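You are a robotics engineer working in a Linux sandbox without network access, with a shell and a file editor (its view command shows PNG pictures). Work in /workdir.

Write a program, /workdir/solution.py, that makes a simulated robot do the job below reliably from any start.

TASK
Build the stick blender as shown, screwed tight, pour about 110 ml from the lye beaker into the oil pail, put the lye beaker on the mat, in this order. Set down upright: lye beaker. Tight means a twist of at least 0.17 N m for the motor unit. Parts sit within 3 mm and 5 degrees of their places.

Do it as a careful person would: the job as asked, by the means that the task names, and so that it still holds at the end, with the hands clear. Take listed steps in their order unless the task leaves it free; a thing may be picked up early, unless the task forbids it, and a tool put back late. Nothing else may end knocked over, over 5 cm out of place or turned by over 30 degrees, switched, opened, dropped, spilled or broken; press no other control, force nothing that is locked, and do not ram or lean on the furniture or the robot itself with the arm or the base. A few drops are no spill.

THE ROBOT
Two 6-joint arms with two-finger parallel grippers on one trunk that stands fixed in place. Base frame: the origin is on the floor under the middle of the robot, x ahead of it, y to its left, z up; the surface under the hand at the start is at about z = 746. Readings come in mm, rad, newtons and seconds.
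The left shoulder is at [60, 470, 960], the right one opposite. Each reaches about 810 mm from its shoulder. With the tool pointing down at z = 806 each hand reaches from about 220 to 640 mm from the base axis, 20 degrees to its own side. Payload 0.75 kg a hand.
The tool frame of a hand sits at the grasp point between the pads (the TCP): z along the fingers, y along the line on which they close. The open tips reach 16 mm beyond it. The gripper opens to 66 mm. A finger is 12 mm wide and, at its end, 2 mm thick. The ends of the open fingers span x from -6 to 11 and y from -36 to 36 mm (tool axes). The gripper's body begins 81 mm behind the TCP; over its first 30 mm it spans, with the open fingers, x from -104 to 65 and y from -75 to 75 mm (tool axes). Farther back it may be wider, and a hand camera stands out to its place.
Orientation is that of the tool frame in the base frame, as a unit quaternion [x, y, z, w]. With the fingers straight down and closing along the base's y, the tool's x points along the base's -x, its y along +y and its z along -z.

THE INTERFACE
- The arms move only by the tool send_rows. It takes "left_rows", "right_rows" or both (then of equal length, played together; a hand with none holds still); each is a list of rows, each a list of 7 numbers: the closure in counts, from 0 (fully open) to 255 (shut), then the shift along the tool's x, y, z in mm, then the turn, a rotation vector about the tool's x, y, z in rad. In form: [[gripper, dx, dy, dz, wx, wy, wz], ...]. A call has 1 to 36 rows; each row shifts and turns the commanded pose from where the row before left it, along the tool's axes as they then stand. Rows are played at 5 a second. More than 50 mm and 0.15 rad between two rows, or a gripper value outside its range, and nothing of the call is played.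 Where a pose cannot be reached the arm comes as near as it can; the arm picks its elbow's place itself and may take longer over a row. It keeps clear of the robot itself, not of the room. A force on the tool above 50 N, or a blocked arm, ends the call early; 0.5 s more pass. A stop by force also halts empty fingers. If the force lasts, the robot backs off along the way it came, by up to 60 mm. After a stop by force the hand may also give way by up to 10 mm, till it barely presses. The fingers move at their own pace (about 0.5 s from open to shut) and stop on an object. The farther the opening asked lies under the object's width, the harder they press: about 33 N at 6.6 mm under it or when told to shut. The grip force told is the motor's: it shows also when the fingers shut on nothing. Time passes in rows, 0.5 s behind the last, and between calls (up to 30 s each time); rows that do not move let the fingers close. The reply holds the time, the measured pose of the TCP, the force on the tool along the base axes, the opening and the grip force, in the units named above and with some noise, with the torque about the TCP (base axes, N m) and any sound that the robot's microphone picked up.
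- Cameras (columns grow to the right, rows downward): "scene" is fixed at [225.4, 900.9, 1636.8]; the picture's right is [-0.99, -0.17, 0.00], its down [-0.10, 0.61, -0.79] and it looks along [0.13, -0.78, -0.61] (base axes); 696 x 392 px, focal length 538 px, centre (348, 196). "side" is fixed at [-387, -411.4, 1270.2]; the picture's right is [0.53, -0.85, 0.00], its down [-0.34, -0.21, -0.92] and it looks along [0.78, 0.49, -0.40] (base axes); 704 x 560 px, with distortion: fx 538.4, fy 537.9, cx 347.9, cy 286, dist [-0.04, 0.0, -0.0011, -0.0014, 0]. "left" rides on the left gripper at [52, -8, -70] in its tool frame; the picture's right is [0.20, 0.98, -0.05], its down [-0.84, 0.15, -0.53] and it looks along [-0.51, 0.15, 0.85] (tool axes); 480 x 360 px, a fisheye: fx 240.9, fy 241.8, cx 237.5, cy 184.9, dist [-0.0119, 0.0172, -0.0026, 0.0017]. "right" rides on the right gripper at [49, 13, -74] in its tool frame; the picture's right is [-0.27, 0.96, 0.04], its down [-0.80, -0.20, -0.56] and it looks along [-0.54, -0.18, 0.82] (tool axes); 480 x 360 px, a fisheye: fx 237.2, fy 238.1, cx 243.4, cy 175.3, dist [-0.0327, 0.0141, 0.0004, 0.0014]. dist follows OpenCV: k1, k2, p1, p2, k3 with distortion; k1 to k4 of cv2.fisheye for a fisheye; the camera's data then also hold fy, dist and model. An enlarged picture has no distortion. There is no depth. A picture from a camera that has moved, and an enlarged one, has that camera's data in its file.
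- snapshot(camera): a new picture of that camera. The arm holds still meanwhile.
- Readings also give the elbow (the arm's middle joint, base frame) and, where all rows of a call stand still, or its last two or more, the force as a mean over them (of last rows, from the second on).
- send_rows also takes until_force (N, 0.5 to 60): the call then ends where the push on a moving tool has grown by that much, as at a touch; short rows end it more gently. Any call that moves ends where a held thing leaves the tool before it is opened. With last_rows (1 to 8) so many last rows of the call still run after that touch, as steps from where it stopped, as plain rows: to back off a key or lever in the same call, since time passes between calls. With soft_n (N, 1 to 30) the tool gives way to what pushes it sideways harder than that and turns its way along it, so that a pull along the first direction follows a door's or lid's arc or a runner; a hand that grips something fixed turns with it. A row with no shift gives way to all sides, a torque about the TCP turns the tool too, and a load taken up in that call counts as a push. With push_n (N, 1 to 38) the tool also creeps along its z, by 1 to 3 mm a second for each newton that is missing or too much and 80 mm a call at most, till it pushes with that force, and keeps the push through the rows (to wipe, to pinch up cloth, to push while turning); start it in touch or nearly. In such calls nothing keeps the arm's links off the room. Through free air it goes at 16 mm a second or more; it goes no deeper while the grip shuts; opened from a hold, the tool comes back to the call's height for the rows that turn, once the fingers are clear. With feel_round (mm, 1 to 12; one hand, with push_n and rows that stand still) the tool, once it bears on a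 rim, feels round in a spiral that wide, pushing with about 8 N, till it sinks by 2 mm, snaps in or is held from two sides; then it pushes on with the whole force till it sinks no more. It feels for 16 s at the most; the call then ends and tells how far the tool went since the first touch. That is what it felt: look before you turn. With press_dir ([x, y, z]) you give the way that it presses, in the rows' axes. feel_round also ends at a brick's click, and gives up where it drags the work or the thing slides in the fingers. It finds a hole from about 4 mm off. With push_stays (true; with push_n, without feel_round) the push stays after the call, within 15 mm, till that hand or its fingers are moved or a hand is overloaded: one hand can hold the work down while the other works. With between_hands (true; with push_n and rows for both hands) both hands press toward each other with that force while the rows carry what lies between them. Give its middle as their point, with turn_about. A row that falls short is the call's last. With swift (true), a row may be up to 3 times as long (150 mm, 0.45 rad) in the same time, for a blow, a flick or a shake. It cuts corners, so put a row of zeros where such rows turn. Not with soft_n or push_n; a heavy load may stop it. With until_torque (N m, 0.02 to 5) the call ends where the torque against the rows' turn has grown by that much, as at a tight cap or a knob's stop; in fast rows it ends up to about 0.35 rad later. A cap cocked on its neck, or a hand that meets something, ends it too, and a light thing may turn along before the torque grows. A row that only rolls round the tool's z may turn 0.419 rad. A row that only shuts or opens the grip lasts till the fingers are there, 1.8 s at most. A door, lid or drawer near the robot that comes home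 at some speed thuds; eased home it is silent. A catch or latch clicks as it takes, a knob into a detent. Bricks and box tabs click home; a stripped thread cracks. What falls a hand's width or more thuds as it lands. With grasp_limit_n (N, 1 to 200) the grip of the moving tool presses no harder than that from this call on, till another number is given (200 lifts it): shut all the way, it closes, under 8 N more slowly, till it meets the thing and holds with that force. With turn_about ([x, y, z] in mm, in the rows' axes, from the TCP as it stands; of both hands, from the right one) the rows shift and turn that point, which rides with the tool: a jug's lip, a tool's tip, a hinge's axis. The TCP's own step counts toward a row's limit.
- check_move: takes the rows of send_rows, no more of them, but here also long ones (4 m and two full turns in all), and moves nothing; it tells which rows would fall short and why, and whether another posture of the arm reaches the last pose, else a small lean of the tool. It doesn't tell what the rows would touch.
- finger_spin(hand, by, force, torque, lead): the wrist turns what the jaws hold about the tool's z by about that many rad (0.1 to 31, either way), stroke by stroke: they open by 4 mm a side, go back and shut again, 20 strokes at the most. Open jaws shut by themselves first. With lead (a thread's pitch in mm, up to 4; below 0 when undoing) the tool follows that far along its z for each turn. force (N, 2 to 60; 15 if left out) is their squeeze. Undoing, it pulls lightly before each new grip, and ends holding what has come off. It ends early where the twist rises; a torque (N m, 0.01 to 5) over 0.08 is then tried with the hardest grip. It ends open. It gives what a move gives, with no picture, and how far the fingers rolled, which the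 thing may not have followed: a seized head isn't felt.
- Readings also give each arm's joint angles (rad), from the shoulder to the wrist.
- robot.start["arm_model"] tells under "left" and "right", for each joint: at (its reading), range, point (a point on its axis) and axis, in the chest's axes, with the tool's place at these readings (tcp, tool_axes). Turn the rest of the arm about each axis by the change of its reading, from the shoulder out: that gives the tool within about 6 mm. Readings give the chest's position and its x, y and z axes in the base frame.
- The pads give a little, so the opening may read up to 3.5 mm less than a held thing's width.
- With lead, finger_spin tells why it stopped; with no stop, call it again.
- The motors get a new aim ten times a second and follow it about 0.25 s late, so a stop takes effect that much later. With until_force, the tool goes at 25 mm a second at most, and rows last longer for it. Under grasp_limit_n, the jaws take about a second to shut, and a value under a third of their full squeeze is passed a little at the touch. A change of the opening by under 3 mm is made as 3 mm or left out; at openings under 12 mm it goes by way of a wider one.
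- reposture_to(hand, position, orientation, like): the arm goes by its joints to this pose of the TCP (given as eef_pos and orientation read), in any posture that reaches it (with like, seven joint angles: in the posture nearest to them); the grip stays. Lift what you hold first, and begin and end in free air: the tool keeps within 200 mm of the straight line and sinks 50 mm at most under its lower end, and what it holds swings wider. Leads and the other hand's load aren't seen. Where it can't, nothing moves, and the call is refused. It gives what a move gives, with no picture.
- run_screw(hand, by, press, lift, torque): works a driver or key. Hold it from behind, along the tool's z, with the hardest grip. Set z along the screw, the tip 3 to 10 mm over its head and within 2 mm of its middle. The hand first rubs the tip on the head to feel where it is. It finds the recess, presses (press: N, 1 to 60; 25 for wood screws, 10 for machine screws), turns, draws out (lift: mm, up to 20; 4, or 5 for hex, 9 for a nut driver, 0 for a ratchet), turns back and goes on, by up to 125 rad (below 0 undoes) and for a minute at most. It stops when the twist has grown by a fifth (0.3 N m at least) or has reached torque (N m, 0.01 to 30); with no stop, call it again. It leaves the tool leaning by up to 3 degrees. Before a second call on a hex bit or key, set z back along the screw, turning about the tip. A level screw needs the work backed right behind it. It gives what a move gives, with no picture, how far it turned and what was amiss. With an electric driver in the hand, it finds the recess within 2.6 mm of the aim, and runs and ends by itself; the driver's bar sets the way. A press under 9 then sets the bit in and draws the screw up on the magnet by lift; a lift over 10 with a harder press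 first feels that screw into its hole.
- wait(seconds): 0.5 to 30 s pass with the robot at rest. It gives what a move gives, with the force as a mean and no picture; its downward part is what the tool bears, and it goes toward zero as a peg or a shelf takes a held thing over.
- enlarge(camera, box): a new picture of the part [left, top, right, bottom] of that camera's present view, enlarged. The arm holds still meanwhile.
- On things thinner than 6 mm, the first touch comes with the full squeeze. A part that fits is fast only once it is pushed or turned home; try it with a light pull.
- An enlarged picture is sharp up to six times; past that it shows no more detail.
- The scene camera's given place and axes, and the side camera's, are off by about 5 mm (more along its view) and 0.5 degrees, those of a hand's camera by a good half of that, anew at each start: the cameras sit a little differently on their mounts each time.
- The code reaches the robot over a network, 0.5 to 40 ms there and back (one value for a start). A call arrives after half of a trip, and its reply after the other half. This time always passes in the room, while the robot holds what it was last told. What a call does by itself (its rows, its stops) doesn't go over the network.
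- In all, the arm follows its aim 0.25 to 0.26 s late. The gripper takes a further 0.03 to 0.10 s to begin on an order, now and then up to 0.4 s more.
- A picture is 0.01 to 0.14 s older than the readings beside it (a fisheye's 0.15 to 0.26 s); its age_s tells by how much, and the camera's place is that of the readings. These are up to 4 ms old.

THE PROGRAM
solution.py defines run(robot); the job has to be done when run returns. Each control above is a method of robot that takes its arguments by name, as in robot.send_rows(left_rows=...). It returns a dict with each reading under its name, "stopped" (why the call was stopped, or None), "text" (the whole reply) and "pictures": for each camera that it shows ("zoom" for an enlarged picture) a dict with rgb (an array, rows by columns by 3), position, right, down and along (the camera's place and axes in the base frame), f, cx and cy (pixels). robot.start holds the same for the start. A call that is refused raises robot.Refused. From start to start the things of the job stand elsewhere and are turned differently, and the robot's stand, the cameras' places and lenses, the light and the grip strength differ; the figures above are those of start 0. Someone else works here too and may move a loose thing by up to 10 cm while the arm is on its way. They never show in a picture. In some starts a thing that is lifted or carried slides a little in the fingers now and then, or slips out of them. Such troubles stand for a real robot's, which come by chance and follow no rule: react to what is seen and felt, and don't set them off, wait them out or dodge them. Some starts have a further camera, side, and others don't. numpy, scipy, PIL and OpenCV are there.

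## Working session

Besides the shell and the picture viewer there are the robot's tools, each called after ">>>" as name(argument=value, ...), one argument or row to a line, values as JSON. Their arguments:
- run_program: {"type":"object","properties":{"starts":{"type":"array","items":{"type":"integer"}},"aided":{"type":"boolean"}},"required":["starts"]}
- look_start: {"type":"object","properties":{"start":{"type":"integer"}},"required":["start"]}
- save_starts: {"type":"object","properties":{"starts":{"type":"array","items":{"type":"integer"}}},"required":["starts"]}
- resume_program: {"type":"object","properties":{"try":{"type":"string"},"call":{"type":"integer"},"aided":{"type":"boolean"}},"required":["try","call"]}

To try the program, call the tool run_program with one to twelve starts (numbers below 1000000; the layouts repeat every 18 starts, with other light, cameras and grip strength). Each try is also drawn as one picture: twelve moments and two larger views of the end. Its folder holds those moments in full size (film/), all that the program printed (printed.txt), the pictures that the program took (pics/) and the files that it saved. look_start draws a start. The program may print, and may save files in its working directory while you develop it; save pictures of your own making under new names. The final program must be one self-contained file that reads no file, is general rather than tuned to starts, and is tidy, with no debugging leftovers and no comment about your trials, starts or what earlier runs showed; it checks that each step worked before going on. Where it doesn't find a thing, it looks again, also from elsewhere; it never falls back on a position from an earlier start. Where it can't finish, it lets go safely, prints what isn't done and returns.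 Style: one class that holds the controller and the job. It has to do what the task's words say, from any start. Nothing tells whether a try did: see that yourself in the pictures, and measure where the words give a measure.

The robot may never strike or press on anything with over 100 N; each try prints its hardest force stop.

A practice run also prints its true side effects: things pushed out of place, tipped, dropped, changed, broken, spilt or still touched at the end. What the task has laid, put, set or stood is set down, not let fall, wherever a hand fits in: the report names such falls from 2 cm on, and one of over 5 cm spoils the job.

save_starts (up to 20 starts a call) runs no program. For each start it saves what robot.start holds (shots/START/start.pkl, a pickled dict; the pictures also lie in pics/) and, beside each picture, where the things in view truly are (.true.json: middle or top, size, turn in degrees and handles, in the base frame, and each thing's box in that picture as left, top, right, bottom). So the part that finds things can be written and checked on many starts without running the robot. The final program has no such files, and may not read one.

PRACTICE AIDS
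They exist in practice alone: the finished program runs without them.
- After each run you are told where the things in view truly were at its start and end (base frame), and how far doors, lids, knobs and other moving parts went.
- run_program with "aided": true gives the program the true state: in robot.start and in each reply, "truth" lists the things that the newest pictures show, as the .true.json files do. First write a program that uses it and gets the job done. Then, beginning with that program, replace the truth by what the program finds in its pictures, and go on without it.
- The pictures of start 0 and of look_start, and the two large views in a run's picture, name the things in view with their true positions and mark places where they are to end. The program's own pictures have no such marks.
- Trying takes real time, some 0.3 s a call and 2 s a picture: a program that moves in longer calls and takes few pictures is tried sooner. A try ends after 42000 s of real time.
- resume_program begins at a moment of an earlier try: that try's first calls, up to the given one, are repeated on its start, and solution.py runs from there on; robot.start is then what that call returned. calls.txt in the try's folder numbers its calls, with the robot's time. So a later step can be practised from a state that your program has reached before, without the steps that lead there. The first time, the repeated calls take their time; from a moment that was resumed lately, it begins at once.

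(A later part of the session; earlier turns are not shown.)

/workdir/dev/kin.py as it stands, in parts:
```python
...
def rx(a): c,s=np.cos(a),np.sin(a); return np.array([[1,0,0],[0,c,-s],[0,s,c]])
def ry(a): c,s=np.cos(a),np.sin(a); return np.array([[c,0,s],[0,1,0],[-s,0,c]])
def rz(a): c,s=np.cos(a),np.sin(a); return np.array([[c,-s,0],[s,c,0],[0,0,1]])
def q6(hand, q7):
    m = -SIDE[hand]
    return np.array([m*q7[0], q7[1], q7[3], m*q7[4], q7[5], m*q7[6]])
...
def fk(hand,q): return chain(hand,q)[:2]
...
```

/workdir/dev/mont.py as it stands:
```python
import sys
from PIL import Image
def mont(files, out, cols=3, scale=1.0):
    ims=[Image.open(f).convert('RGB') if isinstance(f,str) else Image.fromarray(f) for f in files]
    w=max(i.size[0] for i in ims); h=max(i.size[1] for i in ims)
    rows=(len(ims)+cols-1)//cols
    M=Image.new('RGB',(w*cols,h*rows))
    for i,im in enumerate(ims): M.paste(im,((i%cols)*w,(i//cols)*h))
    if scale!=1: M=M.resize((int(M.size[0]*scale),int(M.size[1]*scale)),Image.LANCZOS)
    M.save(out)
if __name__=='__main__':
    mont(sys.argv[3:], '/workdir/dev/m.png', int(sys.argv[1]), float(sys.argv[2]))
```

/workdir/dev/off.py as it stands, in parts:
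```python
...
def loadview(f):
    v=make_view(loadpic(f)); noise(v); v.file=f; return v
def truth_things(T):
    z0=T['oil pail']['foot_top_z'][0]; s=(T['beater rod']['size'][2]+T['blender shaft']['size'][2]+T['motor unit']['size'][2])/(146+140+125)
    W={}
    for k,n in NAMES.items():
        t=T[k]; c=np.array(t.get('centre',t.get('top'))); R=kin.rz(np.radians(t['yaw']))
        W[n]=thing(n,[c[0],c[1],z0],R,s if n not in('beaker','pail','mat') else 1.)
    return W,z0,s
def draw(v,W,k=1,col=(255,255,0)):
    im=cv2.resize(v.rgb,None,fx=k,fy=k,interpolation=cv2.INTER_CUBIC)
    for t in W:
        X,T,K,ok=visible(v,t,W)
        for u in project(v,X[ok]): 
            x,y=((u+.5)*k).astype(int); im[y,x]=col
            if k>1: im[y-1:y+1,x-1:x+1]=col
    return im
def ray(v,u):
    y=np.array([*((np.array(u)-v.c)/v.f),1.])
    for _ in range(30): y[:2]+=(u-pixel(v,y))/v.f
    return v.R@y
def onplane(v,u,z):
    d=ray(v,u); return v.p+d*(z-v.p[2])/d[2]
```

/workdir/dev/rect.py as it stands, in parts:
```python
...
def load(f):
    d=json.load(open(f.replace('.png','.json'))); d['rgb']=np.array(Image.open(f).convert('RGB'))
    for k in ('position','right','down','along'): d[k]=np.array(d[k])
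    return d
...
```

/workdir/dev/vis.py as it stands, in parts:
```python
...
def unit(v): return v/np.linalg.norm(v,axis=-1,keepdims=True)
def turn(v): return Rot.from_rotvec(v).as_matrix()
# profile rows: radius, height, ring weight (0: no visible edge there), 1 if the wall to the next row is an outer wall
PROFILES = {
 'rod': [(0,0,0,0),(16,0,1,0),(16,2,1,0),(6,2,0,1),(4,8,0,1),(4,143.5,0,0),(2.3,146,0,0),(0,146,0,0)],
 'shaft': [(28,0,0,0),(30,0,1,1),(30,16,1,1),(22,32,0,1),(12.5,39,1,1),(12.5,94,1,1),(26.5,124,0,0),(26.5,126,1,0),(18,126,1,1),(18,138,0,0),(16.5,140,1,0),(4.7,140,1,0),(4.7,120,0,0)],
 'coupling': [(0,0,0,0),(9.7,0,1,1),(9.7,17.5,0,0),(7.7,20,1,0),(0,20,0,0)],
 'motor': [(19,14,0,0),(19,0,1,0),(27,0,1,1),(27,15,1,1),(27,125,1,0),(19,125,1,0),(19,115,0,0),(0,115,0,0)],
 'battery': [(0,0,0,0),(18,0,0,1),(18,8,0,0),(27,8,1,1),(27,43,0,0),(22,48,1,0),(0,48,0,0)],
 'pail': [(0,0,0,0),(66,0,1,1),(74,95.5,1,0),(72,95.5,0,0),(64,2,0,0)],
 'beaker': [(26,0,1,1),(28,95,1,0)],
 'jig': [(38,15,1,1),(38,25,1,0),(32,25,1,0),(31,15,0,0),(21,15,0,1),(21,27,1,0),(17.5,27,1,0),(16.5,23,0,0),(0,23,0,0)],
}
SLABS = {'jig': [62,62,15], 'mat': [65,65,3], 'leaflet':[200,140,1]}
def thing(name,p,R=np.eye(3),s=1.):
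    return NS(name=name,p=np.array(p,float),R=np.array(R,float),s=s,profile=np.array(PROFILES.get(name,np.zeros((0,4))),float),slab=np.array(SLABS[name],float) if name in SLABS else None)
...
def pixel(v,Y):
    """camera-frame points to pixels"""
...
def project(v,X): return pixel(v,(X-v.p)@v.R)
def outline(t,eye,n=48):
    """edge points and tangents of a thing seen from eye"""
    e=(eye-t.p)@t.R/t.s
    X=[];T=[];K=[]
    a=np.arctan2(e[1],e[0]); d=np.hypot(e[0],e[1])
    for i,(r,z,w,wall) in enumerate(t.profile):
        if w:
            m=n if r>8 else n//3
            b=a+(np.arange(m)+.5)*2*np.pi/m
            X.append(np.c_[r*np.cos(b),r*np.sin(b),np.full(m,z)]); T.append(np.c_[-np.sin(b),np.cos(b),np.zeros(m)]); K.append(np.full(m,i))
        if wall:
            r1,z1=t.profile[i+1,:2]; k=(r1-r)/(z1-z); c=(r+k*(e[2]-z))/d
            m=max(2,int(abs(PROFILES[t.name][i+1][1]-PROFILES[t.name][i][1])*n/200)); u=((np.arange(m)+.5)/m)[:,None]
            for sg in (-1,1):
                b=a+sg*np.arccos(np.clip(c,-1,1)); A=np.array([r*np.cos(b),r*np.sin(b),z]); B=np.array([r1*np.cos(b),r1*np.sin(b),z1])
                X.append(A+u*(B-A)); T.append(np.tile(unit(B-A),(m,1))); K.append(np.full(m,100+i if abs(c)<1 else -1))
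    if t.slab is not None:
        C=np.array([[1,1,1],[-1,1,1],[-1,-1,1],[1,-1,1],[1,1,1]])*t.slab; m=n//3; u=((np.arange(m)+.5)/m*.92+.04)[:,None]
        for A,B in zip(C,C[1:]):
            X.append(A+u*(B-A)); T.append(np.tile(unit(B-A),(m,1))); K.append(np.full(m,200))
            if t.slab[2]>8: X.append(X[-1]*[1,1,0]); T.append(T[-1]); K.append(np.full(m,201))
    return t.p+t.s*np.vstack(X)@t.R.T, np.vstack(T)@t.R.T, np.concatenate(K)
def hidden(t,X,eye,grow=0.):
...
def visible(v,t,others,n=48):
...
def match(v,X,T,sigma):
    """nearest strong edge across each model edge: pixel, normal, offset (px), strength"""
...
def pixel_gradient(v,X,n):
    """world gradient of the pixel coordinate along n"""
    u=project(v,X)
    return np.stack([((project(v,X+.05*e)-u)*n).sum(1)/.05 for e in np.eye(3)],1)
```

View /workdir/dev/m.png

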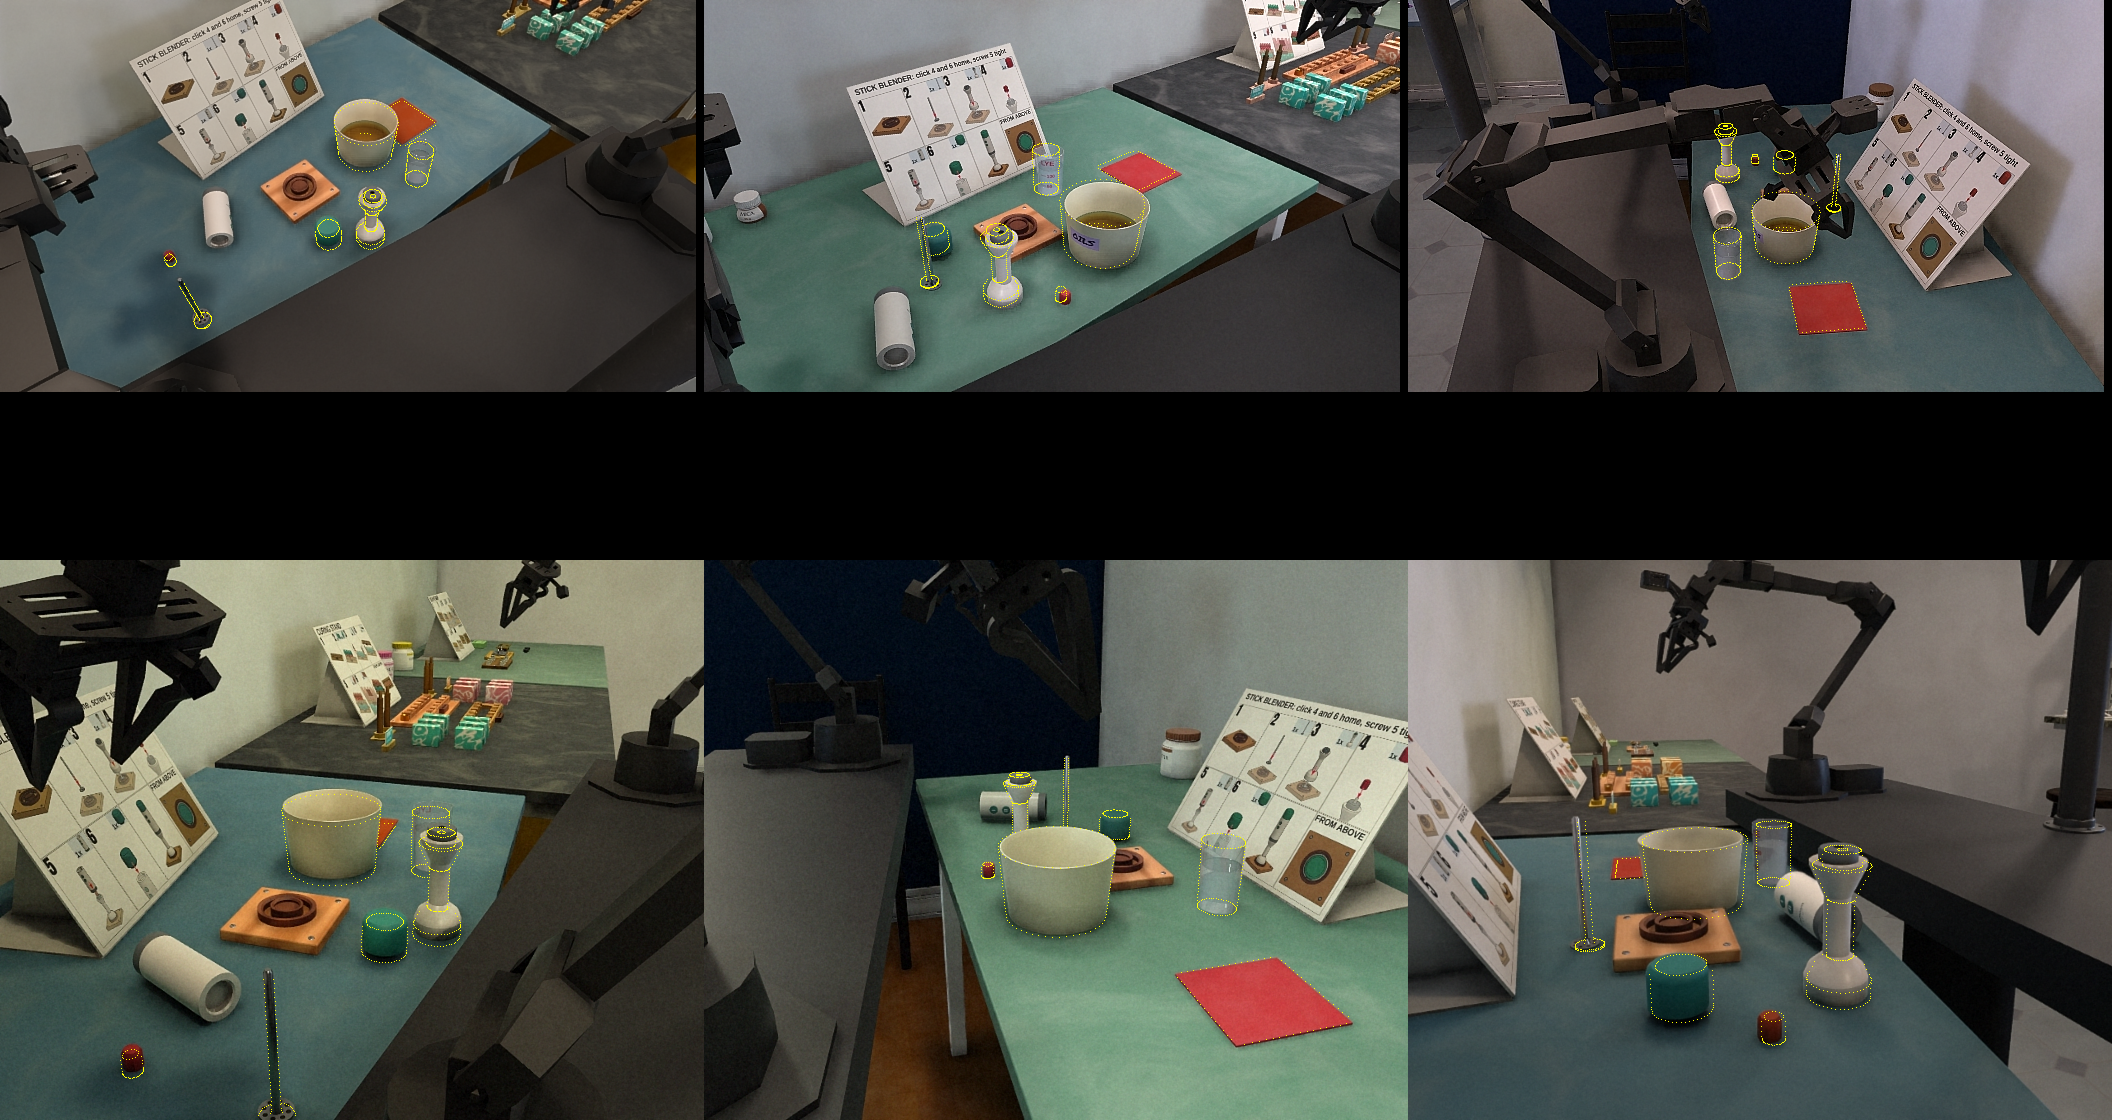

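```bash
cd /workdir/dev; cat > ba.py <<'EOF'
from off import *
import copy, time
def coarse(v,W,rng=8,roll=5):
    X=[];T=[]
    for t in W:
        x,tt,K,ok=visible(v,t,W,24); X.append(x[ok]); T.append(tt[ok])
    X=np.vstack(X);T=np.vstack(T)
    u=project(v,X); d=unit(project(v,X+T)-u)
    _,i=np.unique((u//4).astype(int),axis=0,return_index=True); X=X[i]; d=d[i]
    b=(np.round(np.arctan2(d[:,0],-d[:,1])/np.pi*8).astype(int))%8
    gx=cv2.Sobel(v.lab,-1,1,0)/8; gy=cv2.Sobel(v.lab,-1,0,1)/8
    M=[]
    for k in range(8):
        a=k*np.pi/8; g=np.linalg.norm(gx*np.cos(a)+gy*np.sin(a),axis=2)-1.5*np.linalg.norm(-gx*np.sin(a)+gy*np.cos(a),axis=2)
        g=np.clip(g/5,0,1).astype(np.float32); g=cv2.GaussianBlur(g,(0,0),1.2); M.append(g-cv2.GaussianBlur(g,(0,0),8))
    M=np.array(M); Y=(X-v.p)@v.R
    g=np.radians(np.array([(a,b_,c) for a in np.arange(-rng,rng+.1,.5) for b_ in np.arange(-rng,rng+.1,.5) for c in np.arange(-roll,roll+.1,1.25)]))
    U=pixel(v,np.einsum('nj,kji->kni',Y,turn(g))); U=np.clip(np.round(U),0,v.size-1).astype(int)
    S=M[b[None],U[...,1],U[...,0]].mean(1); k=S.argmax()
    return v.R@turn(g[k]),S[k]
def fingermask(v):
    m=(v.lab[...,0]<13).astype(np.uint8); m=cv2.morphologyEx(m,cv2.MORPH_OPEN,np.ones((7,7)))
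    n,l,st,_=cv2.connectedComponentsWithStats(m); big=np.where(st[:,4]>2500)[0]; m=np.isin(l,big[big>0]).astype(np.uint8)
    v.mask=cv2.dilate(m,np.ones((13,13)))>0
def apply(t,key,d):
    if key in 'xyz': t.p=t.p+d*np.eye(3)['xyz'.index(key)]
    elif key=='yaw': t.R=kin.rz(d/50)@t.R
    elif key=='lean': t.R=t.R@kin.rx(d/50)
    elif key=='tx': t.R=kin.rx(d/50)@t.R
    elif key=='ty': t.R=kin.ry(d/50)@t.R
    elif key=='s': t.s+=d/100
    elif key=='sq': t.slab[:2]+=d
    elif key[:4]=='slab': t.slab[int(key[4])]+=d
    elif key[0]=='r': t.profile[eval(key[1:]),0]+=d
    elif key[0]=='h': t.profile[eval(key[1:]),1]+=d
def solve(scenes,params,sig,prior_cam=(30,.1),stats=False):
    """scenes: list of (W, shots); shots: list of lists of views; params: name->NS(uses=[(thing,key)],sd,val)"""
    P=list(params.values()); shots=[s for W,S in scenes for s in S]; n=len(P)+6*len(shots)
    H=np.zeros((n,n)); g=np.zeros(n); uses={}; st={}
    for i,p in enumerate(P):
        H[i,i]+=1/p.sd**2; g[i]-=p.val/p.sd**2
        for t,key in p.uses: uses.setdefault(id(t),[]).append((i,key))
    k=len(P); tot=[]
    for W,S in scenes:
        for shot in S:
            ci=list(range(k,k+6)); k+=6; H[ci,ci]+=np.repeat(1/np.array(prior_cam)**2,3); good=[]
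            for v in shot:
                for t in W:
                    X,T,K,ok=visible(v,t,W)
                    if ok.sum()<5: continue
                    zoom=v.f[0]/shot[0].f[0]; sg=max(1.,sig*zoom**.8)
                    u,nn,off,w=match(v,X[ok],T[ok],sg); G=pixel_gradient(v,X[ok],nn)
                    J=[-G,-np.cross(X[ok]-v.p,G)]; idx=list(ci)
                    for i,key in uses.get(id(t),[]):
                        t2=copy.deepcopy(t); apply(t2,key,.01); J.append(((outline(t2,v.p)[0]-X)[ok]*G).sum(1)[:,None]/.01); idx.append(i)
                    J=np.hstack(J); good.append((abs(off)<1.2)&(w>0))
                    mm=np.linalg.norm(G,axis=1)
                    w=w/(1+(off/(.5*sg))**2)**2/(1+(.5*mm)**2)
                    H[np.ix_(idx,idx)]+=J.T@(J*w[:,None]); g[idx]+=J.T@(w*off)
                    if stats and zoom>1:
                        for kk in np.unique(K[ok]): st.setdefault((t.name,kk),[]).append(good[-1][K[ok]==kk])
            shot[0].good=np.concatenate(good).mean() if good else 0; tot.append(shot[0].good); shot[0].H=H[np.ix_(ci,ci)].copy()
    d=np.linalg.solve(H,g)*1.3
    for i,p in enumerate(P):
        p.val+=d[i]
        for t,key in p.uses: apply(t,key,d[i])
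    for j,shot in enumerate(shots):
        e=d[len(P)+6*j:][:6]
        for v in shot: v.p=v.p+e[:3]; v.R=turn(e[3:])@v.R
    if stats: print({f'{k[0]}{k[1]}':round(float(np.concatenate(x).mean()),2) for k,x in st.items()})
    return np.array(tot)
def par(uses,sd): return NS(uses=uses,sd=sd,val=0.)
def load_shots(r):
    shots=[]
    for f in sorted(glob.glob(r+'pics/*.png')):
        b=os.path.basename(f); n=int(b[:3]); cam=b[4:-4]
        if n==0: continue
        v=loadview(f); v.n=n
        if cam!='zoom': shots.append([v]); v.cam=cam
        else: shots[-1].append(v)
        if shots[-1][0].cam in('left','right'): fingermask(v)
        v.p0=v.p.copy(); v.R0=v.R.copy()
    return shots
EOF
cat > ba1.py <<'EOF'
from ba import *
init={3:(163,1,[(260,179),(299,162),(339,189),(300,216)],[(204,183),(325,94),(129,62)]),
 12:(166,1,[(270,219),(330,201),(356,233),(293,256)],[(199,226),(353,160),(139,82)]),
 15:(-90,0,[(205,393),(333,390),(321,348),(209,350)],[(441,163),(521,290),(506,78)])}
scenes=[];params={}
for s,(my,jc,jp,lp) in init.items():
    r=f'../runs/004_start{s}/'; T,log=pickle.load(open(r+'log.pkl','rb')); W,z0,sc=truth_things(T)
    m=W['motor']; m.R=kin.rz(np.radians(my))@kin.ry(np.pi/2); m.p=m.p+[0,0,27*sc]-62.5*sc*m.R[:,2]
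    S=load_shots(r); F=S[:2]
    for sh in F:
        R,q=coarse(sh[0],list(W.values()),1.5,0)
        for v in sh: v.R=R
    for sig in (3,3,2,2,1,1,.5,.5): q=solve([(list(W.values()),F)],{},sig)
    print(s,q,[(sh[0].p-sh[0].p0,np.degrees(Rot.from_matrix(sh[0].R@sh[0].R0.T).as_rotvec())) for sh in F])
    C=np.array([onplane(F[jc][0],u,z0+15) for u in jp]); e=C[1]-C[0]+C[2]-C[3]; print(' jig',C.mean(0),np.linalg.norm(C-np.roll(C,1,0),axis=1),sc)
    W['jig']=thing('jig',C.mean(0)-[0,0,15],kin.rz(np.arctan2(e[1],e[0])),sc)
    v=F[1][0]; A=onplane(v,lp[0],z0+1); B=onplane(v,lp[1],z0+1); ex=unit(B-A); d=ray(v,lp[2]); TL=v.p+d*((A-v.p)@ex)/(d@ex)
    print(' leaflet',A,B,TL,np.linalg.norm(B-A),np.linalg.norm(TL-A),unit(TL-A))
    ey=unit(TL-A); W['leaflet']=thing('leaflet',(B+TL)/2,np.c_[ex,ey,np.cross(ex,ey)]); W['leaflet'].slab=np.array([np.linalg.norm(B-A)/2,np.linalg.norm(TL-A)/2,.5])
    pickle.dump((W,[(sh[0].p,sh[0].R) for sh in F]),open(f'w{s}.pkl','wb'))
EOF
time python3 ba1.py
```

```text
3 [0.58 0.7 ] [(array([-5.08, -1.79, -2.94]), array([ 0.37, -0.22,  0.27])), (array([-8.77, -2.01, -8.28]), array([ 0.09, -0.25,  0.21]))]
 jig [447.57  80.32 764.  ] [145.51 101.59 127.73 112.63] 1.0
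 leaflet [582.59 261.3  750.  ] [ 718.73 -140.05  750.  ] [ 703.35  302.26 1022.95] 423.80830658584125 301.27224203315865 [0.4  0.14 0.91]
12 [0.6  0.71] [(array([-1.22, -1.59,  3.52]), array([-0.19, -0.13,  0.1 ])), (array([ 6.53,  0.35, -4.  ]), array([-0.13, -0.21,  0.3 ]))]
 jig [508.44  22.25 765.  ] [123.53 129.75 118.66 129.62] 0.9513381995133819
 leaflet [639.52 201.14 751.  ] [ 707.12 -189.94  751.  ] [792.96 227.66 997.4 ] 396.8784684454213 291.47890426004494 [0.53 0.09 0.85]
15 [0.55 0.53] [(array([-3.22, -2.17, -2.7 ]), array([-0.06, -0.27, -0.3 ])), (array([-0.13,  1.11, -0.64]), array([ 0.22,  0.07, -0.06]))]
 jig [440.62  13.82 766.  ] [142.73 141.61 140.78 148.04] 1.0802919708029197
 leaflet [674.78 191.97 752.  ] [ 624.5  -332.87  752.  ] [828.82 177.21 995.04] 527.2478243421759 288.12206370351066 [ 0.53 -0.05  0.84]
real	0m16.365s
user	0m15.026s
sys	0m1.620s
```

```bash
cd /workdir/dev; cat > ba2.py <<'EOF'
from ba import *
scenes=[];params={};WS={}
for s in (3,12,15):
    W,F=pickle.load(open(f'w{s}.pkl','rb')); S=load_shots(f'../runs/004_start{s}/')
    for sh,(p,R) in zip(S,F):
        for v in sh: v.p=p; v.R=R
    L=W['leaflet']; ex=L.R[:,0]; z0=W['pail'].p[2]
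    A=L.p-L.slab[1]*L.R[:,1]+(1 if s==15 else -1)*(L.slab[0]-198)*ex
    ey=np.cross([0,0,1],ex)*.53+np.array([0,0,.848]); L.R=np.c_[ex,ey,np.cross(ex,ey)]; L.slab=np.array([198,145,.5]); L.p=A+145*ey
    W['jig'].slab=np.array([66,66,15.])
    pp={f'{n}{k}':par([(W[n],k)],30) for n in('jig','leaflet') for k in ('x','y','yaw')}
    for sig in (8,8,6,6,4,4,3,3,2,2,1,1): solve([(list(W.values()),[S[0][:1],S[1][:1]])],pp,sig,prior_cam=(.01,1e-5))
    scenes.append((list(W.values()),S[:2])); WS[s]=(W,S)
    for n,t in W.items():
        for k in 'xy': params[f'{s}{n}{k}']=par([(t,k)],.3 if n not in('jig','leaflet') else 30)
        if n in('jig','leaflet','mat','motor'): params[f'{s}{n}yaw']=par([(t,'yaw')],10)
    params[f'{s}lz']=par([(W['leaflet'],'z')],10); params[f'{s}lean']=par([(W['leaflet'],'lean')],10)
    params[f'{s}s']=par([(W[n],'s') for n in('rod','shaft','coupling','motor','battery','jig')],.1)
mont([draw(WS[s][1][i][0],list(WS[s][0].values())) for i in (1,0) for s in WS],'m.png',3)
for sig in (2,2,1,1): print(solve(scenes,params,sig))
def shape(n,keys):
    for k in keys: params[n+k]=par([(W[n],k) for W,S in WS.values()],3)
shape('jig',['sq','slab2','r[0,1]','h[0,3,4]','h[1,2]','r[2]','r[4,5]','h[5,6]','r[6]'])
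shape('leaflet',['slab0','slab1']); shape('mat',['sq'])
shape('pail',['r[1]','h[1]','r[2,3]','h[2,3]']); shape('beaker',['r[0]','r[1]','h[1]'])
shape('rod',['r[1,2]','h[2,3]','r[4,5]']); shape('coupling',['r[1,2]','r[3]','h[3,4]'])
shape('shaft',['r[1,2]','h[2]','r[3]','h[3]','r[4,5]','h[4]','h[5]','r[6,7]','h[6]','h[7,8]','r[8,9]','r[10]','h[10,11]','r[11,12]'])
shape('motor',['r[0,1]','r[2,3,4]','h[3]','h[4,5]','r[5,6]']); shape('battery',['r[1,2]','h[2,3]','r[3,4]','r[5]','h[5,6]'])
for sig in (1.5,1.5,1,1,1,.7,.7,.5,.5,.5): print(solve(scenes,params,sig))
solve(scenes,params,.5,stats=True)
for n,t in WS[3][0].items(): print(n,t.profile[:,:2].round(1).tolist(),t.slab)
for s,(W,S) in WS.items():
    print(s,W['jig'].p,W['jig'].s,W['leaflet'].p,W['leaflet'].R[:,1])
    pickle.dump((W,[(sh[0].p,sh[0].R) for sh in S[:2]]),open(f'wb{s}.pkl','wb'))
EOF
time python3 ba2.py
```

```text
[0.52 0.63 0.55 0.59 0.49 0.46]
[0.56 0.69 0.57 0.62 0.52 0.5 ]
[0.6  0.73 0.59 0.66 0.54 0.53]
[0.61 0.73 0.61 0.67 0.55 0.53]
[0.6  0.72 0.6  0.64 0.53 0.52]
[0.74 0.76 0.7  0.72 0.67 0.55]
[0.82 0.8  0.78 0.79 0.76 0.57]
[0.84 0.81 0.79 0.79 0.78 0.58]
[0.83 0.81 0.79 0.79 0.79 0.58]
[0.83 0.82 0.82 0.8  0.79 0.58]
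[0.83 0.82 0.82 0.81 0.79 0.58]
[0.84 0.82 0.81 0.82 0.8  0.59]
[0.84 0.82 0.81 0.82 0.8  0.58]
[0.84 0.82 0.8  0.81 0.8  0.58]
{'shaft1': 0.57, 'shaft2': 0.97, 'shaft4': 0.99, 'shaft5': 0.82, 'shaft7': 0.87, 'shaft8': 0.85, 'shaft10': 0.78, 'shaft11': 0.9, 'shaft101': 0.95, 'shaft102': 1.0, 'shaft103': 1.0, 'shaft104': 0.95, 'shaft105': 0.84, 'shaft108': 0.88, 'battery3': 0.78, 'battery5': 0.65, 'battery103': 0.87, 'beaker0': 0.29, 'beaker1': 0.73, 'beaker100': 0.69, 'pail1': 0.42, 'pail2': 0.9, 'pail101': 0.96, 'mat200': 0.87, 'coupling1': 0.89, 'coupling3': 0.83, 'coupling101': 0.66, 'rod104': 0.75, 'motor1': 0.91, 'motor2': 0.91, 'motor3': 0.91, 'motor4': 0.96, 'motor5': 0.88, 'motor102': 0.76, 'motor103': 0.97, 'jig0': 0.99, 'jig1': 0.88, 'jig2': 0.88, 'jig5': 0.23, 'jig6': 0.83, 'jig100': 0.97, 'jig104': 0.8, 'jig200': 0.73, 'jig201': 0.23, 'leaflet200': 0.47, 'rod1': 0.56, 'rod2': 0.81, 'rod103': 0.56, 'battery101': 0.0}
rod [[0.0, 0.0], [15.9, 0.0], [15.9, 3.1], [6.0, 3.1], [3.9, 8.0], [3.9, 143.5], [2.3, 146.0], [0.0, 146.0]] None
shaft [[28.0, 0.0], [30.0, 0.0], [30.0, 18.0], [26.1, 28.1], [12.5, 40.1], [12.5, 95.1], [26.1, 124.2], [26.1, 128.1], [17.9, 128.1], [17.9, 138.0], [16.6, 140.1], [4.5, 140.1], [4.5, 120.0]] None
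coupling [[0.0, 0.0], [9.5, 0.0], [9.5, 17.5], [7.6, 20.0], [0.0, 20.0]] None
motor [[27.0, 14.0], [27.0, 0.0], [27.0, 0.0], [27.0, 13.5], [27.0, 125.1], [19.4, 125.1], [19.4, 115.0], [0.0, 115.0]] None
battery [[0.0, 0.0], [18.0, 0.0], [18.0, 9.8], [26.9, 9.8], [26.9, 43.0], [22.0, 48.1], [0.0, 48.1]] None
beaker [[25.3, 0.0], [28.0, 95.8]] None
pail [[0.0, 0.0], [63.8, -0.5], [74.1, 95.3], [72.1, 95.3], [64.0, 2.0]] None
mat [] [65.04 65.04  3.  ]
jig [[37.9, 16.2], [37.9, 26.2], [33.0, 26.2], [31.0, 16.2], [20.9, 16.2], [20.9, 27.2], [16.4, 27.2], [16.5, 23.0], [0.0, 23.0]] [64.78 64.78 14.55]
leaflet [] [197.88 146.11   0.5 ]
3 [441.76  82.82 749.  ] 0.9999661555511856 [718.86  91.32 880.62] [0.48 0.15 0.87]
12 [501.78  23.47 750.  ] 0.9523222768415944 [750.85  28.06 876.71] [0.51 0.09 0.86]
15 [444.8   24.25 751.  ] 1.0795192064541714 [ 723.51 -138.13  876.86] [ 0.52 -0.08  0.85]
real	0m33.997s
user	0m32.960s
sys	0m1.649s
```

View /workdir/dev/m.png

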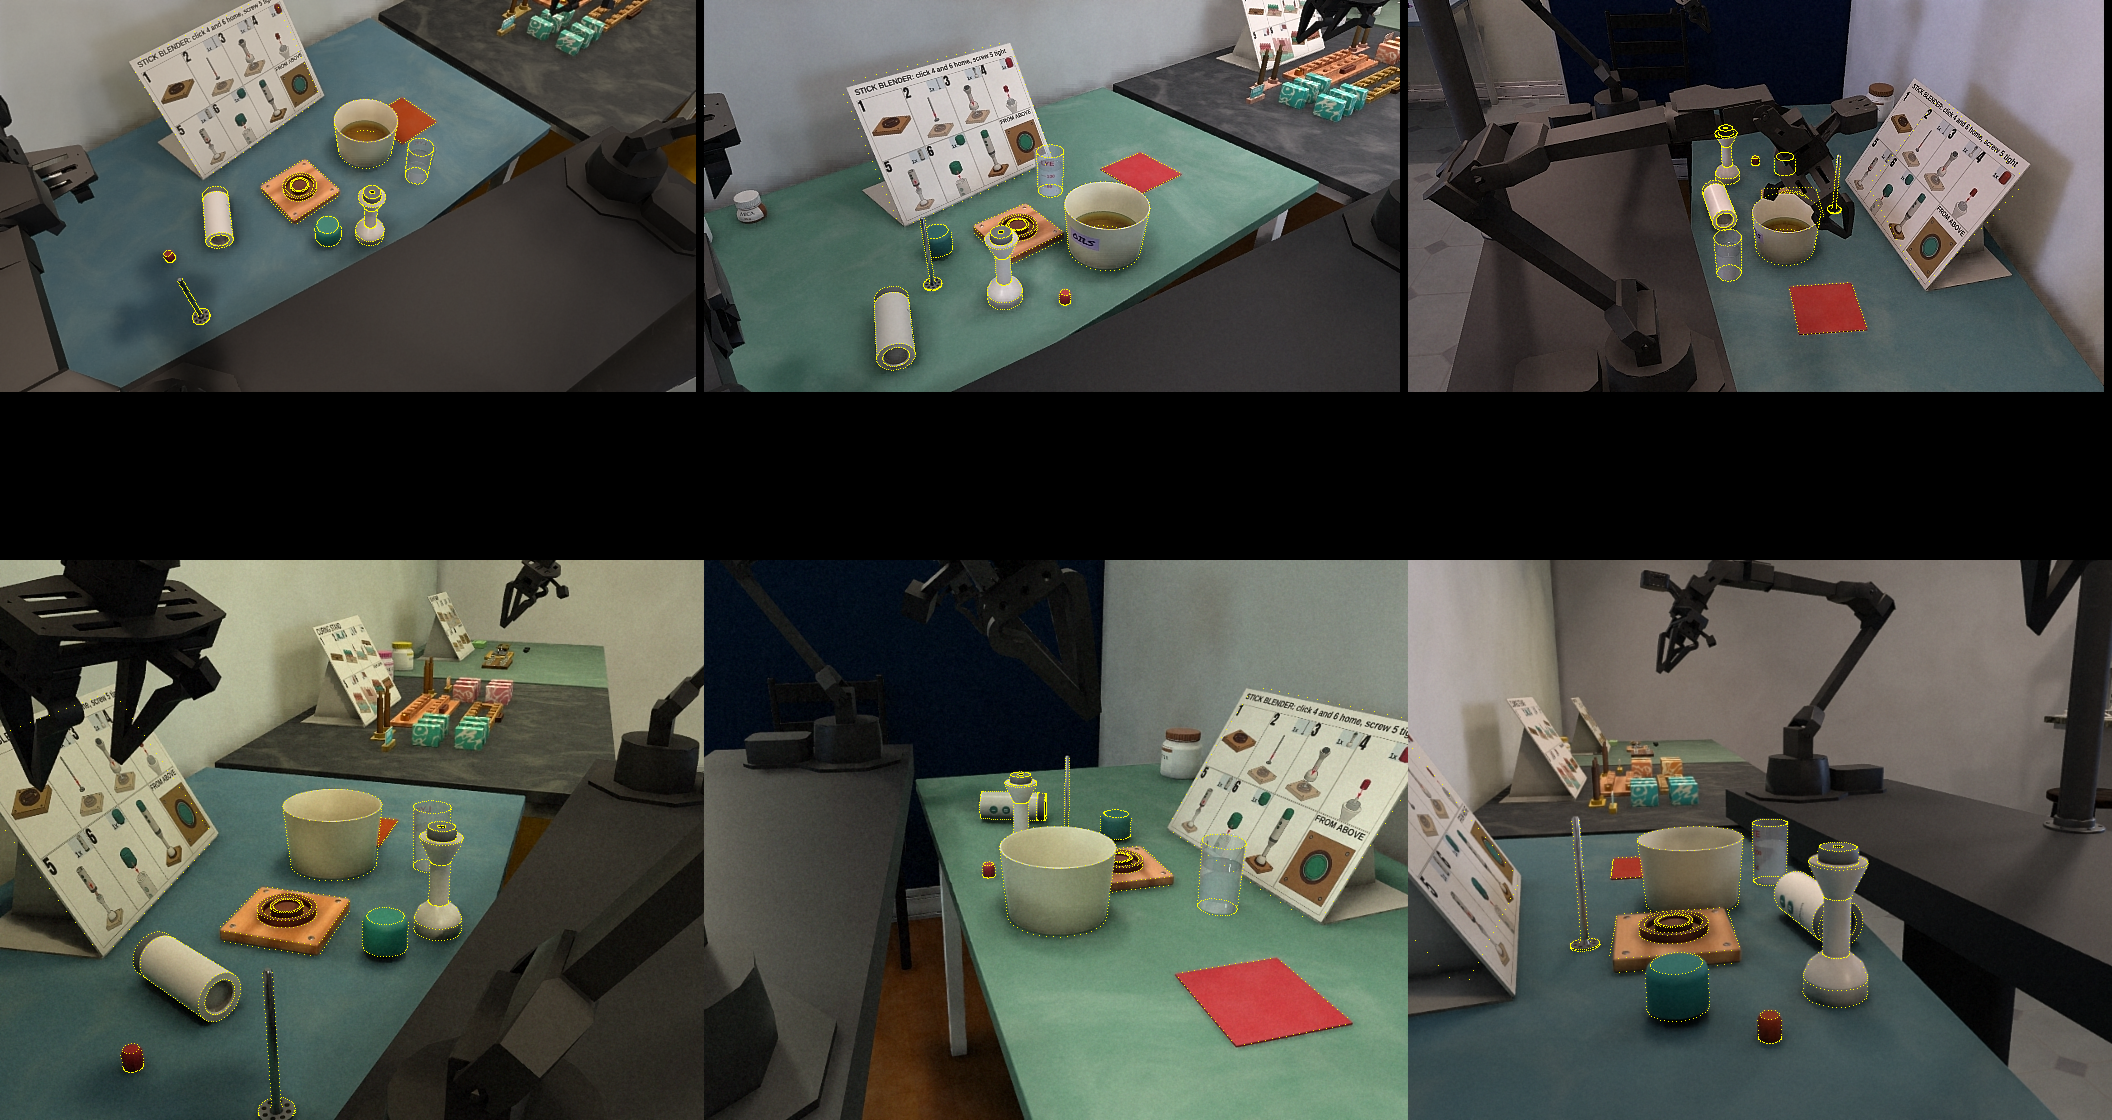

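```bash
cd /workdir/dev; python3 - <<'EOF'
import re
s=open('vis.py').read()
a=s.index('PROFILES = {'); b=s.index('def thing(')
s=s[:a]+'''PROFILES = {
 'rod': [(0,0,0,0),(16,0,0,0),(16,3,1,0),(6,3,0,0),(4,9,0,1),(4,143.5,0,0),(2.3,146,0,0),(0,146,0,0)],
 'shaft': [(28,0,0,0),(30,0,1,1),(30,18,1,1),(26,28,0,1),(12.5,40,1,1),(12.5,95,1,1),(26,124,0,0),(26,128,1,0),(18,128,1,1),(18,138.5,0,0),(16.5,140,1,0),(4.5,140,1,0),(4.5,120,0,0)],
 'coupling': [(0,0,0,0),(9.6,0,1,1),(9.6,17.5,0,0),(7.6,20,1,0),(0,20,0,0)],
 'motor': [(0,14,0,0),(19,14,0,0),(19.5,0,0,0),(27,0,1,1),(27,13.5,1,1),(27,125,1,0),(19.4,125,1,0),(18,115,0,0),(0,115,0,0)],
 'battery': [(0,0,0,0),(17,0,0,0),(17,10,0,0),(27,10,1,1),(27,43,0,0),(22,48,1,0),(0,48,0,0)],
 'pail': [(0,0,0,0),(64,0,0,1),(74,95.3,1,0),(72,95.3,0,0),(62,3,0,0),(0,3,0,0)],
 'beaker': [(25.3,0,0,1),(28,95.3,1,0)],
 'jig': [(38,16,1,1),(38,26,1,0),(33,26,1,0),(31,16,0,0),(21,16,0,1),(21,28,0,0),(17.5,28,0,0),(16.5,24,0,0),(0,24,0,0)],
}
SLABS = {'jig': [64.8,64.8,14.6], 'mat': [65,65,3], 'leaflet':[198,143,.5]}
'''+s[b:]
s=s.replace("            if t.slab[2]>8: X.append(X[-1]*[1,1,0]); T.append(T[-1]); K.append(np.full(m,201))\n","")
open('vis.py','w').write(s)
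EOF
cat > ba3.py <<'EOF'
from ba import *
s=int(sys.argv[1]); r=f'../runs/004_start{s}/'
W0,F=pickle.load(open(f'wb{s}.pkl','rb')); S=load_shots(r)[2:]; T,log=pickle.load(open(r+'log.pkl','rb'))
W=[thing(n,t.p,t.R,t.s) for n,t in W0.items() if n!='leaflet']
waits=[l[3] for l in log if l[1]=='wait']; out=[]; ims=[]
for sh,w in zip(S,waits):
    h=sh[0].cam
    try: R,sc=coarse(sh[0],W)
    except Exception as e: continue
    for v in sh: v.R=R
    for sig in (4,4,3,3,2,2,2,1.5,1.5,1,1): solve([(W,[sh[:1]])],{},sig,prior_cam=(3,.1))
    for sig in (1.5,1.5,1,1,1,.7,.7,.5,.5): q=solve([(W,[sh])],{},sig)
    v=sh[0]; P=np.array(w[h+'_eef_pos']); D=v.R@v.R0.T; dP=v.p+D@(P-v.p0)-P
    sd=np.sqrt(np.diag(np.linalg.inv(v.H)))[:3].max()
    out.append(dict(h=h,q=kin.q6(h,w[h+'_joint angles']),P=P,p0=v.p0,R0=v.R0,p=v.p,R=v.R,good=q[0],sd=sd,H=v.H,w=w))
    if len(out)%3==0: print(h,out[-1]['q'],'%.2f %.2f sd %.2f'%(sc,q[0],sd),'dTCP',dP.round(1),'dRtool',np.degrees(kin.fk(h,out[-1]['q'])[1].T@Rot.from_matrix(D).as_rotvec()).round(1))
pickle.dump(out,open(f'h{s}.pkl','wb'))
EOF
export OMP_NUM_THREADS=1 OPENBLAS_NUM_THREADS=1; (python3 ba3.py 3 > o3.txt; python3 ba3.py 15 > o15.txt) & python3 ba3.py 12 > o12.txt; wait; cat o3.txt o12.txt o15.txt
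```

```text
left [ 0.01 -0.58  2.48 -0.96  1.06  1.48] 0.37 0.61 sd 0.51 dTCP [-5.5 -6.  -6.3] dRtool [ 1.8  2.3 -0.6]
left [-1.1   0.29  1.3   0.34  1.26 -0.52] 0.37 0.86 sd 0.58 dTCP [ 4.2  8.7 -5.5] dRtool [-1.8  0.3 -0.1]
left [-0.28 -1.    2.5  -0.46  0.92  0.88] 0.38 0.79 sd 0.37 dTCP [ -0.2   1.1 -16.4] dRtool [ 0.8  1.8 -0.5]
left [-1.05 -0.73  2.4   0.55  0.76 -0.76] 0.38 0.59 sd 0.78 dTCP [ 7.3  2.2 -7.5] dRtool [-1.9  0.5  0.4]
left [-0.8   0.36  1.21 -0.27  0.97  0.28] 0.42 0.83 sd 0.72 dTCP [ -0.4   6.5 -13.7] dRtool [-0.1  1.4 -0.3]
left [-0.27  0.13  1.48 -0.51  1.42  1.11] 0.45 0.87 sd 0.57 dTCP [-5.1  3.3 -5.4] dRtool [ 0.7  2.3 -1. ]
left [-0.02 -0.21  1.94 -0.61  1.35  1.37] 0.38 0.63 sd 0.78 dTCP [-5.5 -0.5 -5.6] dRtool [ 1.6  2.4 -0.7]
right [ 0.4  -0.05  2.08  0.91  0.74 -1.68] 0.31 0.62 sd 0.37 dTCP [ -4.9   6.2 -11.4] dRtool [-1.   2.4 -5.5]
right [ 1.02 -0.34  2.22 -0.04  0.62  0.44] 0.36 0.62 sd 0.28 dTCP [-1.8  9.  -1.9] dRtool [ 1.2 -2.  -5.9]
right [ 0.79 -0.08  1.89  0.02  1.21 -0.33] 0.38 0.68 sd 0.60 dTCP [ 3.7  2.3 -6.2] dRtool [ 4.3  0.1 -4.1]
right [ 0.23 -0.52  2.42  0.65  0.88 -1.19] 0.32 0.62 sd 0.50 dTCP [-1.1 -0.5 -9.6] dRtool [ 0.9  2.6 -5.3]
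right [-0.25 -0.76  2.34  0.54  1.54 -1.42] 0.37 0.68 sd 0.79 dTCP [ -3.1  -6.8 -11.3] dRtool [ 0.6  4.4 -2.5]
right [ 1.44  0.02  1.83 -0.6   1.05  1.64] 0.33 0.64 sd 0.26 dTCP [-2.  12.6  3.9] dRtool [-2.  -4.  -4.4]
right [ 1.23  0.18  1.41 -0.34  1.23  0.46] 0.38 0.59 sd 0.32 dTCP [0.2 7.7 1.2] dRtool [ 2.8 -3.3 -3.6]
left [ 0.01 -0.58  2.47 -0.95  1.05  1.47] 0.35 0.70 sd 0.45 dTCP [ -1.7 -11.5  -1.1] dRtool [ 1.3  0.8 -1.4]
left [-1.1   0.29  1.29  0.34  1.27 -0.52] 0.35 0.57 sd 0.56 dTCP [ 5.3 -0.1 -5.2] dRtool [-1.2  1.  -1.4]
left [-0.28 -0.99  2.5  -0.46  0.93  0.88] 0.32 0.71 sd 0.54 dTCP [ 0.9 -8.6 -7.6] dRtool [ 0.7  1.1 -1. ]
left [-1.04 -0.73  2.39  0.54  0.75 -0.74] 0.36 0.62 sd 0.53 dTCP [ 8.8 -1.6 -4.3] dRtool [-1.2  1.1 -1.4]
left [-0.8   0.36  1.2  -0.26  0.98  0.28] 0.44 0.69 sd 0.72 dTCP [ 0.8 -5.3 -7.2] dRtool [-0.1  1.3 -1.3]
left [-0.27  0.13  1.48 -0.51  1.42  1.11] 0.41 0.80 sd 0.35 dTCP [-7.5 -8.7 -6.3] dRtool [ 0.3  1.2 -1.2]
left [-0.02 -0.22  1.94 -0.61  1.35  1.37] 0.33 0.77 sd 0.43 dTCP [ -6.7 -12.8  -6.8] dRtool [ 0.4  0.7 -1.4]
right [ 0.4  -0.05  2.08  0.91  0.74 -1.68] 0.28 0.72 sd 0.33 dTCP [13.  -1.9 12.7] dRtool [ 2.5 -1.3  5.8]
right [ 1.02 -0.34  2.22 -0.04  0.62  0.44] 0.33 0.52 sd 0.45 dTCP [0.2 1.5 2.8] dRtool [-1.7 -1.1  5.8]
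right [ 0.79 -0.08  1.88  0.02  1.21 -0.33] 0.36 0.70 sd 0.61 dTCP [ 0.5  6.8 -0.2] dRtool [-2.  -2.6  4.5]
right [ 0.23 -0.52  2.42  0.65  0.88 -1.18] 0.35 0.70 sd 0.49 dTCP [10.6  1.   7.1] dRtool [ 1.2 -3.1  5.2]
right [-0.24 -0.76  2.33  0.53  1.54 -1.41] 0.33 0.68 sd 0.80 dTCP [12.2  5.   1.5] dRtool [ 1.9 -3.9  2.7]
right [ 1.44  0.02  1.83 -0.6   1.05  1.64] 0.36 0.76 sd 0.32 dTCP [-4.8 -4.5 -3.5] dRtool [-1.   3.5  5. ]
right [ 1.23  0.18  1.4  -0.34  1.24  0.45] 0.37 0.78 sd 0.29 dTCP [-1.4  5.7  0.3] dRtool [-2.9  0.5  4.8]
left [ 0.01 -0.59  2.47 -0.95  1.06  1.47] 0.34 0.80 sd 0.30 dTCP [-2.4 -5.1 -4.4] dRtool [-0.9  1.2  1.9]
left [-1.1   0.29  1.28  0.34  1.27 -0.51] 0.36 0.66 sd 0.57 dTCP [-0.  -3.6 -3.6] dRtool [-1.2 -1.4  1.8]
left [-0.27 -1.    2.5  -0.47  0.93  0.89] 0.34 0.73 sd 0.50 dTCP [ 1.5 -2.8 -1.2] dRtool [-0.7  0.9  1.7]
left [-1.04 -0.74  2.39  0.54  0.77 -0.74] 0.37 0.77 sd 0.43 dTCP [ 1.6 -8.3  1. ] dRtool [-0.8 -0.7  2.5]
left [-0.8   0.36  1.2  -0.26  0.97  0.28] 0.43 0.50 sd 1.04 dTCP [-0.4 -4.9 -4.2] dRtool [-1.2  0.1  1.9]
left [-0.27  0.13  1.47 -0.51  1.43  1.1 ] 0.36 0.70 sd 0.49 dTCP [-1.4 -4.6 -4.1] dRtool [-1.1  1.3  1.3]
left [-0.02 -0.22  1.94 -0.61  1.35  1.37] 0.39 0.82 sd 0.43 dTCP [-1.9 -4.3 -4.1] dRtool [-0.8  1.6  1.5]
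right [ 0.4  -0.06  2.08  0.91  0.74 -1.66] 0.36 0.67 sd 0.48 dTCP [4.7 7.1 0.2] dRtool [ 0.4  0.5 -0.4]
right [ 1.02 -0.34  2.21 -0.04  0.63  0.44] 0.40 0.63 sd 0.45 dTCP [3.  5.1 0. ] dRtool [-0.1 -1.3 -0.7]
right [ 0.8  -0.08  1.88  0.02  1.22 -0.33] 0.31 0.59 sd 0.64 dTCP [ 2.1  6.  -2.8] dRtool [ 1.1 -1.  -0.3]
right [ 0.23 -0.52  2.41  0.65  0.88 -1.18] 0.40 0.74 sd 0.46 dTCP [5.  4.5 2. ] dRtool [ 0.8  0.2 -0.3]
right [-0.24 -0.76  2.33  0.54  1.55 -1.42] 0.41 0.73 sd 0.85 dTCP [ 0.2  3.5 -2.3] dRtool [ 1.4 -0.2 -0.1]
right [ 1.44  0.02  1.83 -0.6   1.05  1.63] 0.39 0.70 sd 0.38 dTCP [ 1.9  3.9 -1.3] dRtool [-0.8 -0.7 -0.6]
right [ 1.23  0.18  1.4  -0.34  1.24  0.45] 0.35 0.67 sd 0.57 dTCP [ 3.2  8.4 -0.8] dRtool [ 0.2 -1.  -0.5]
```

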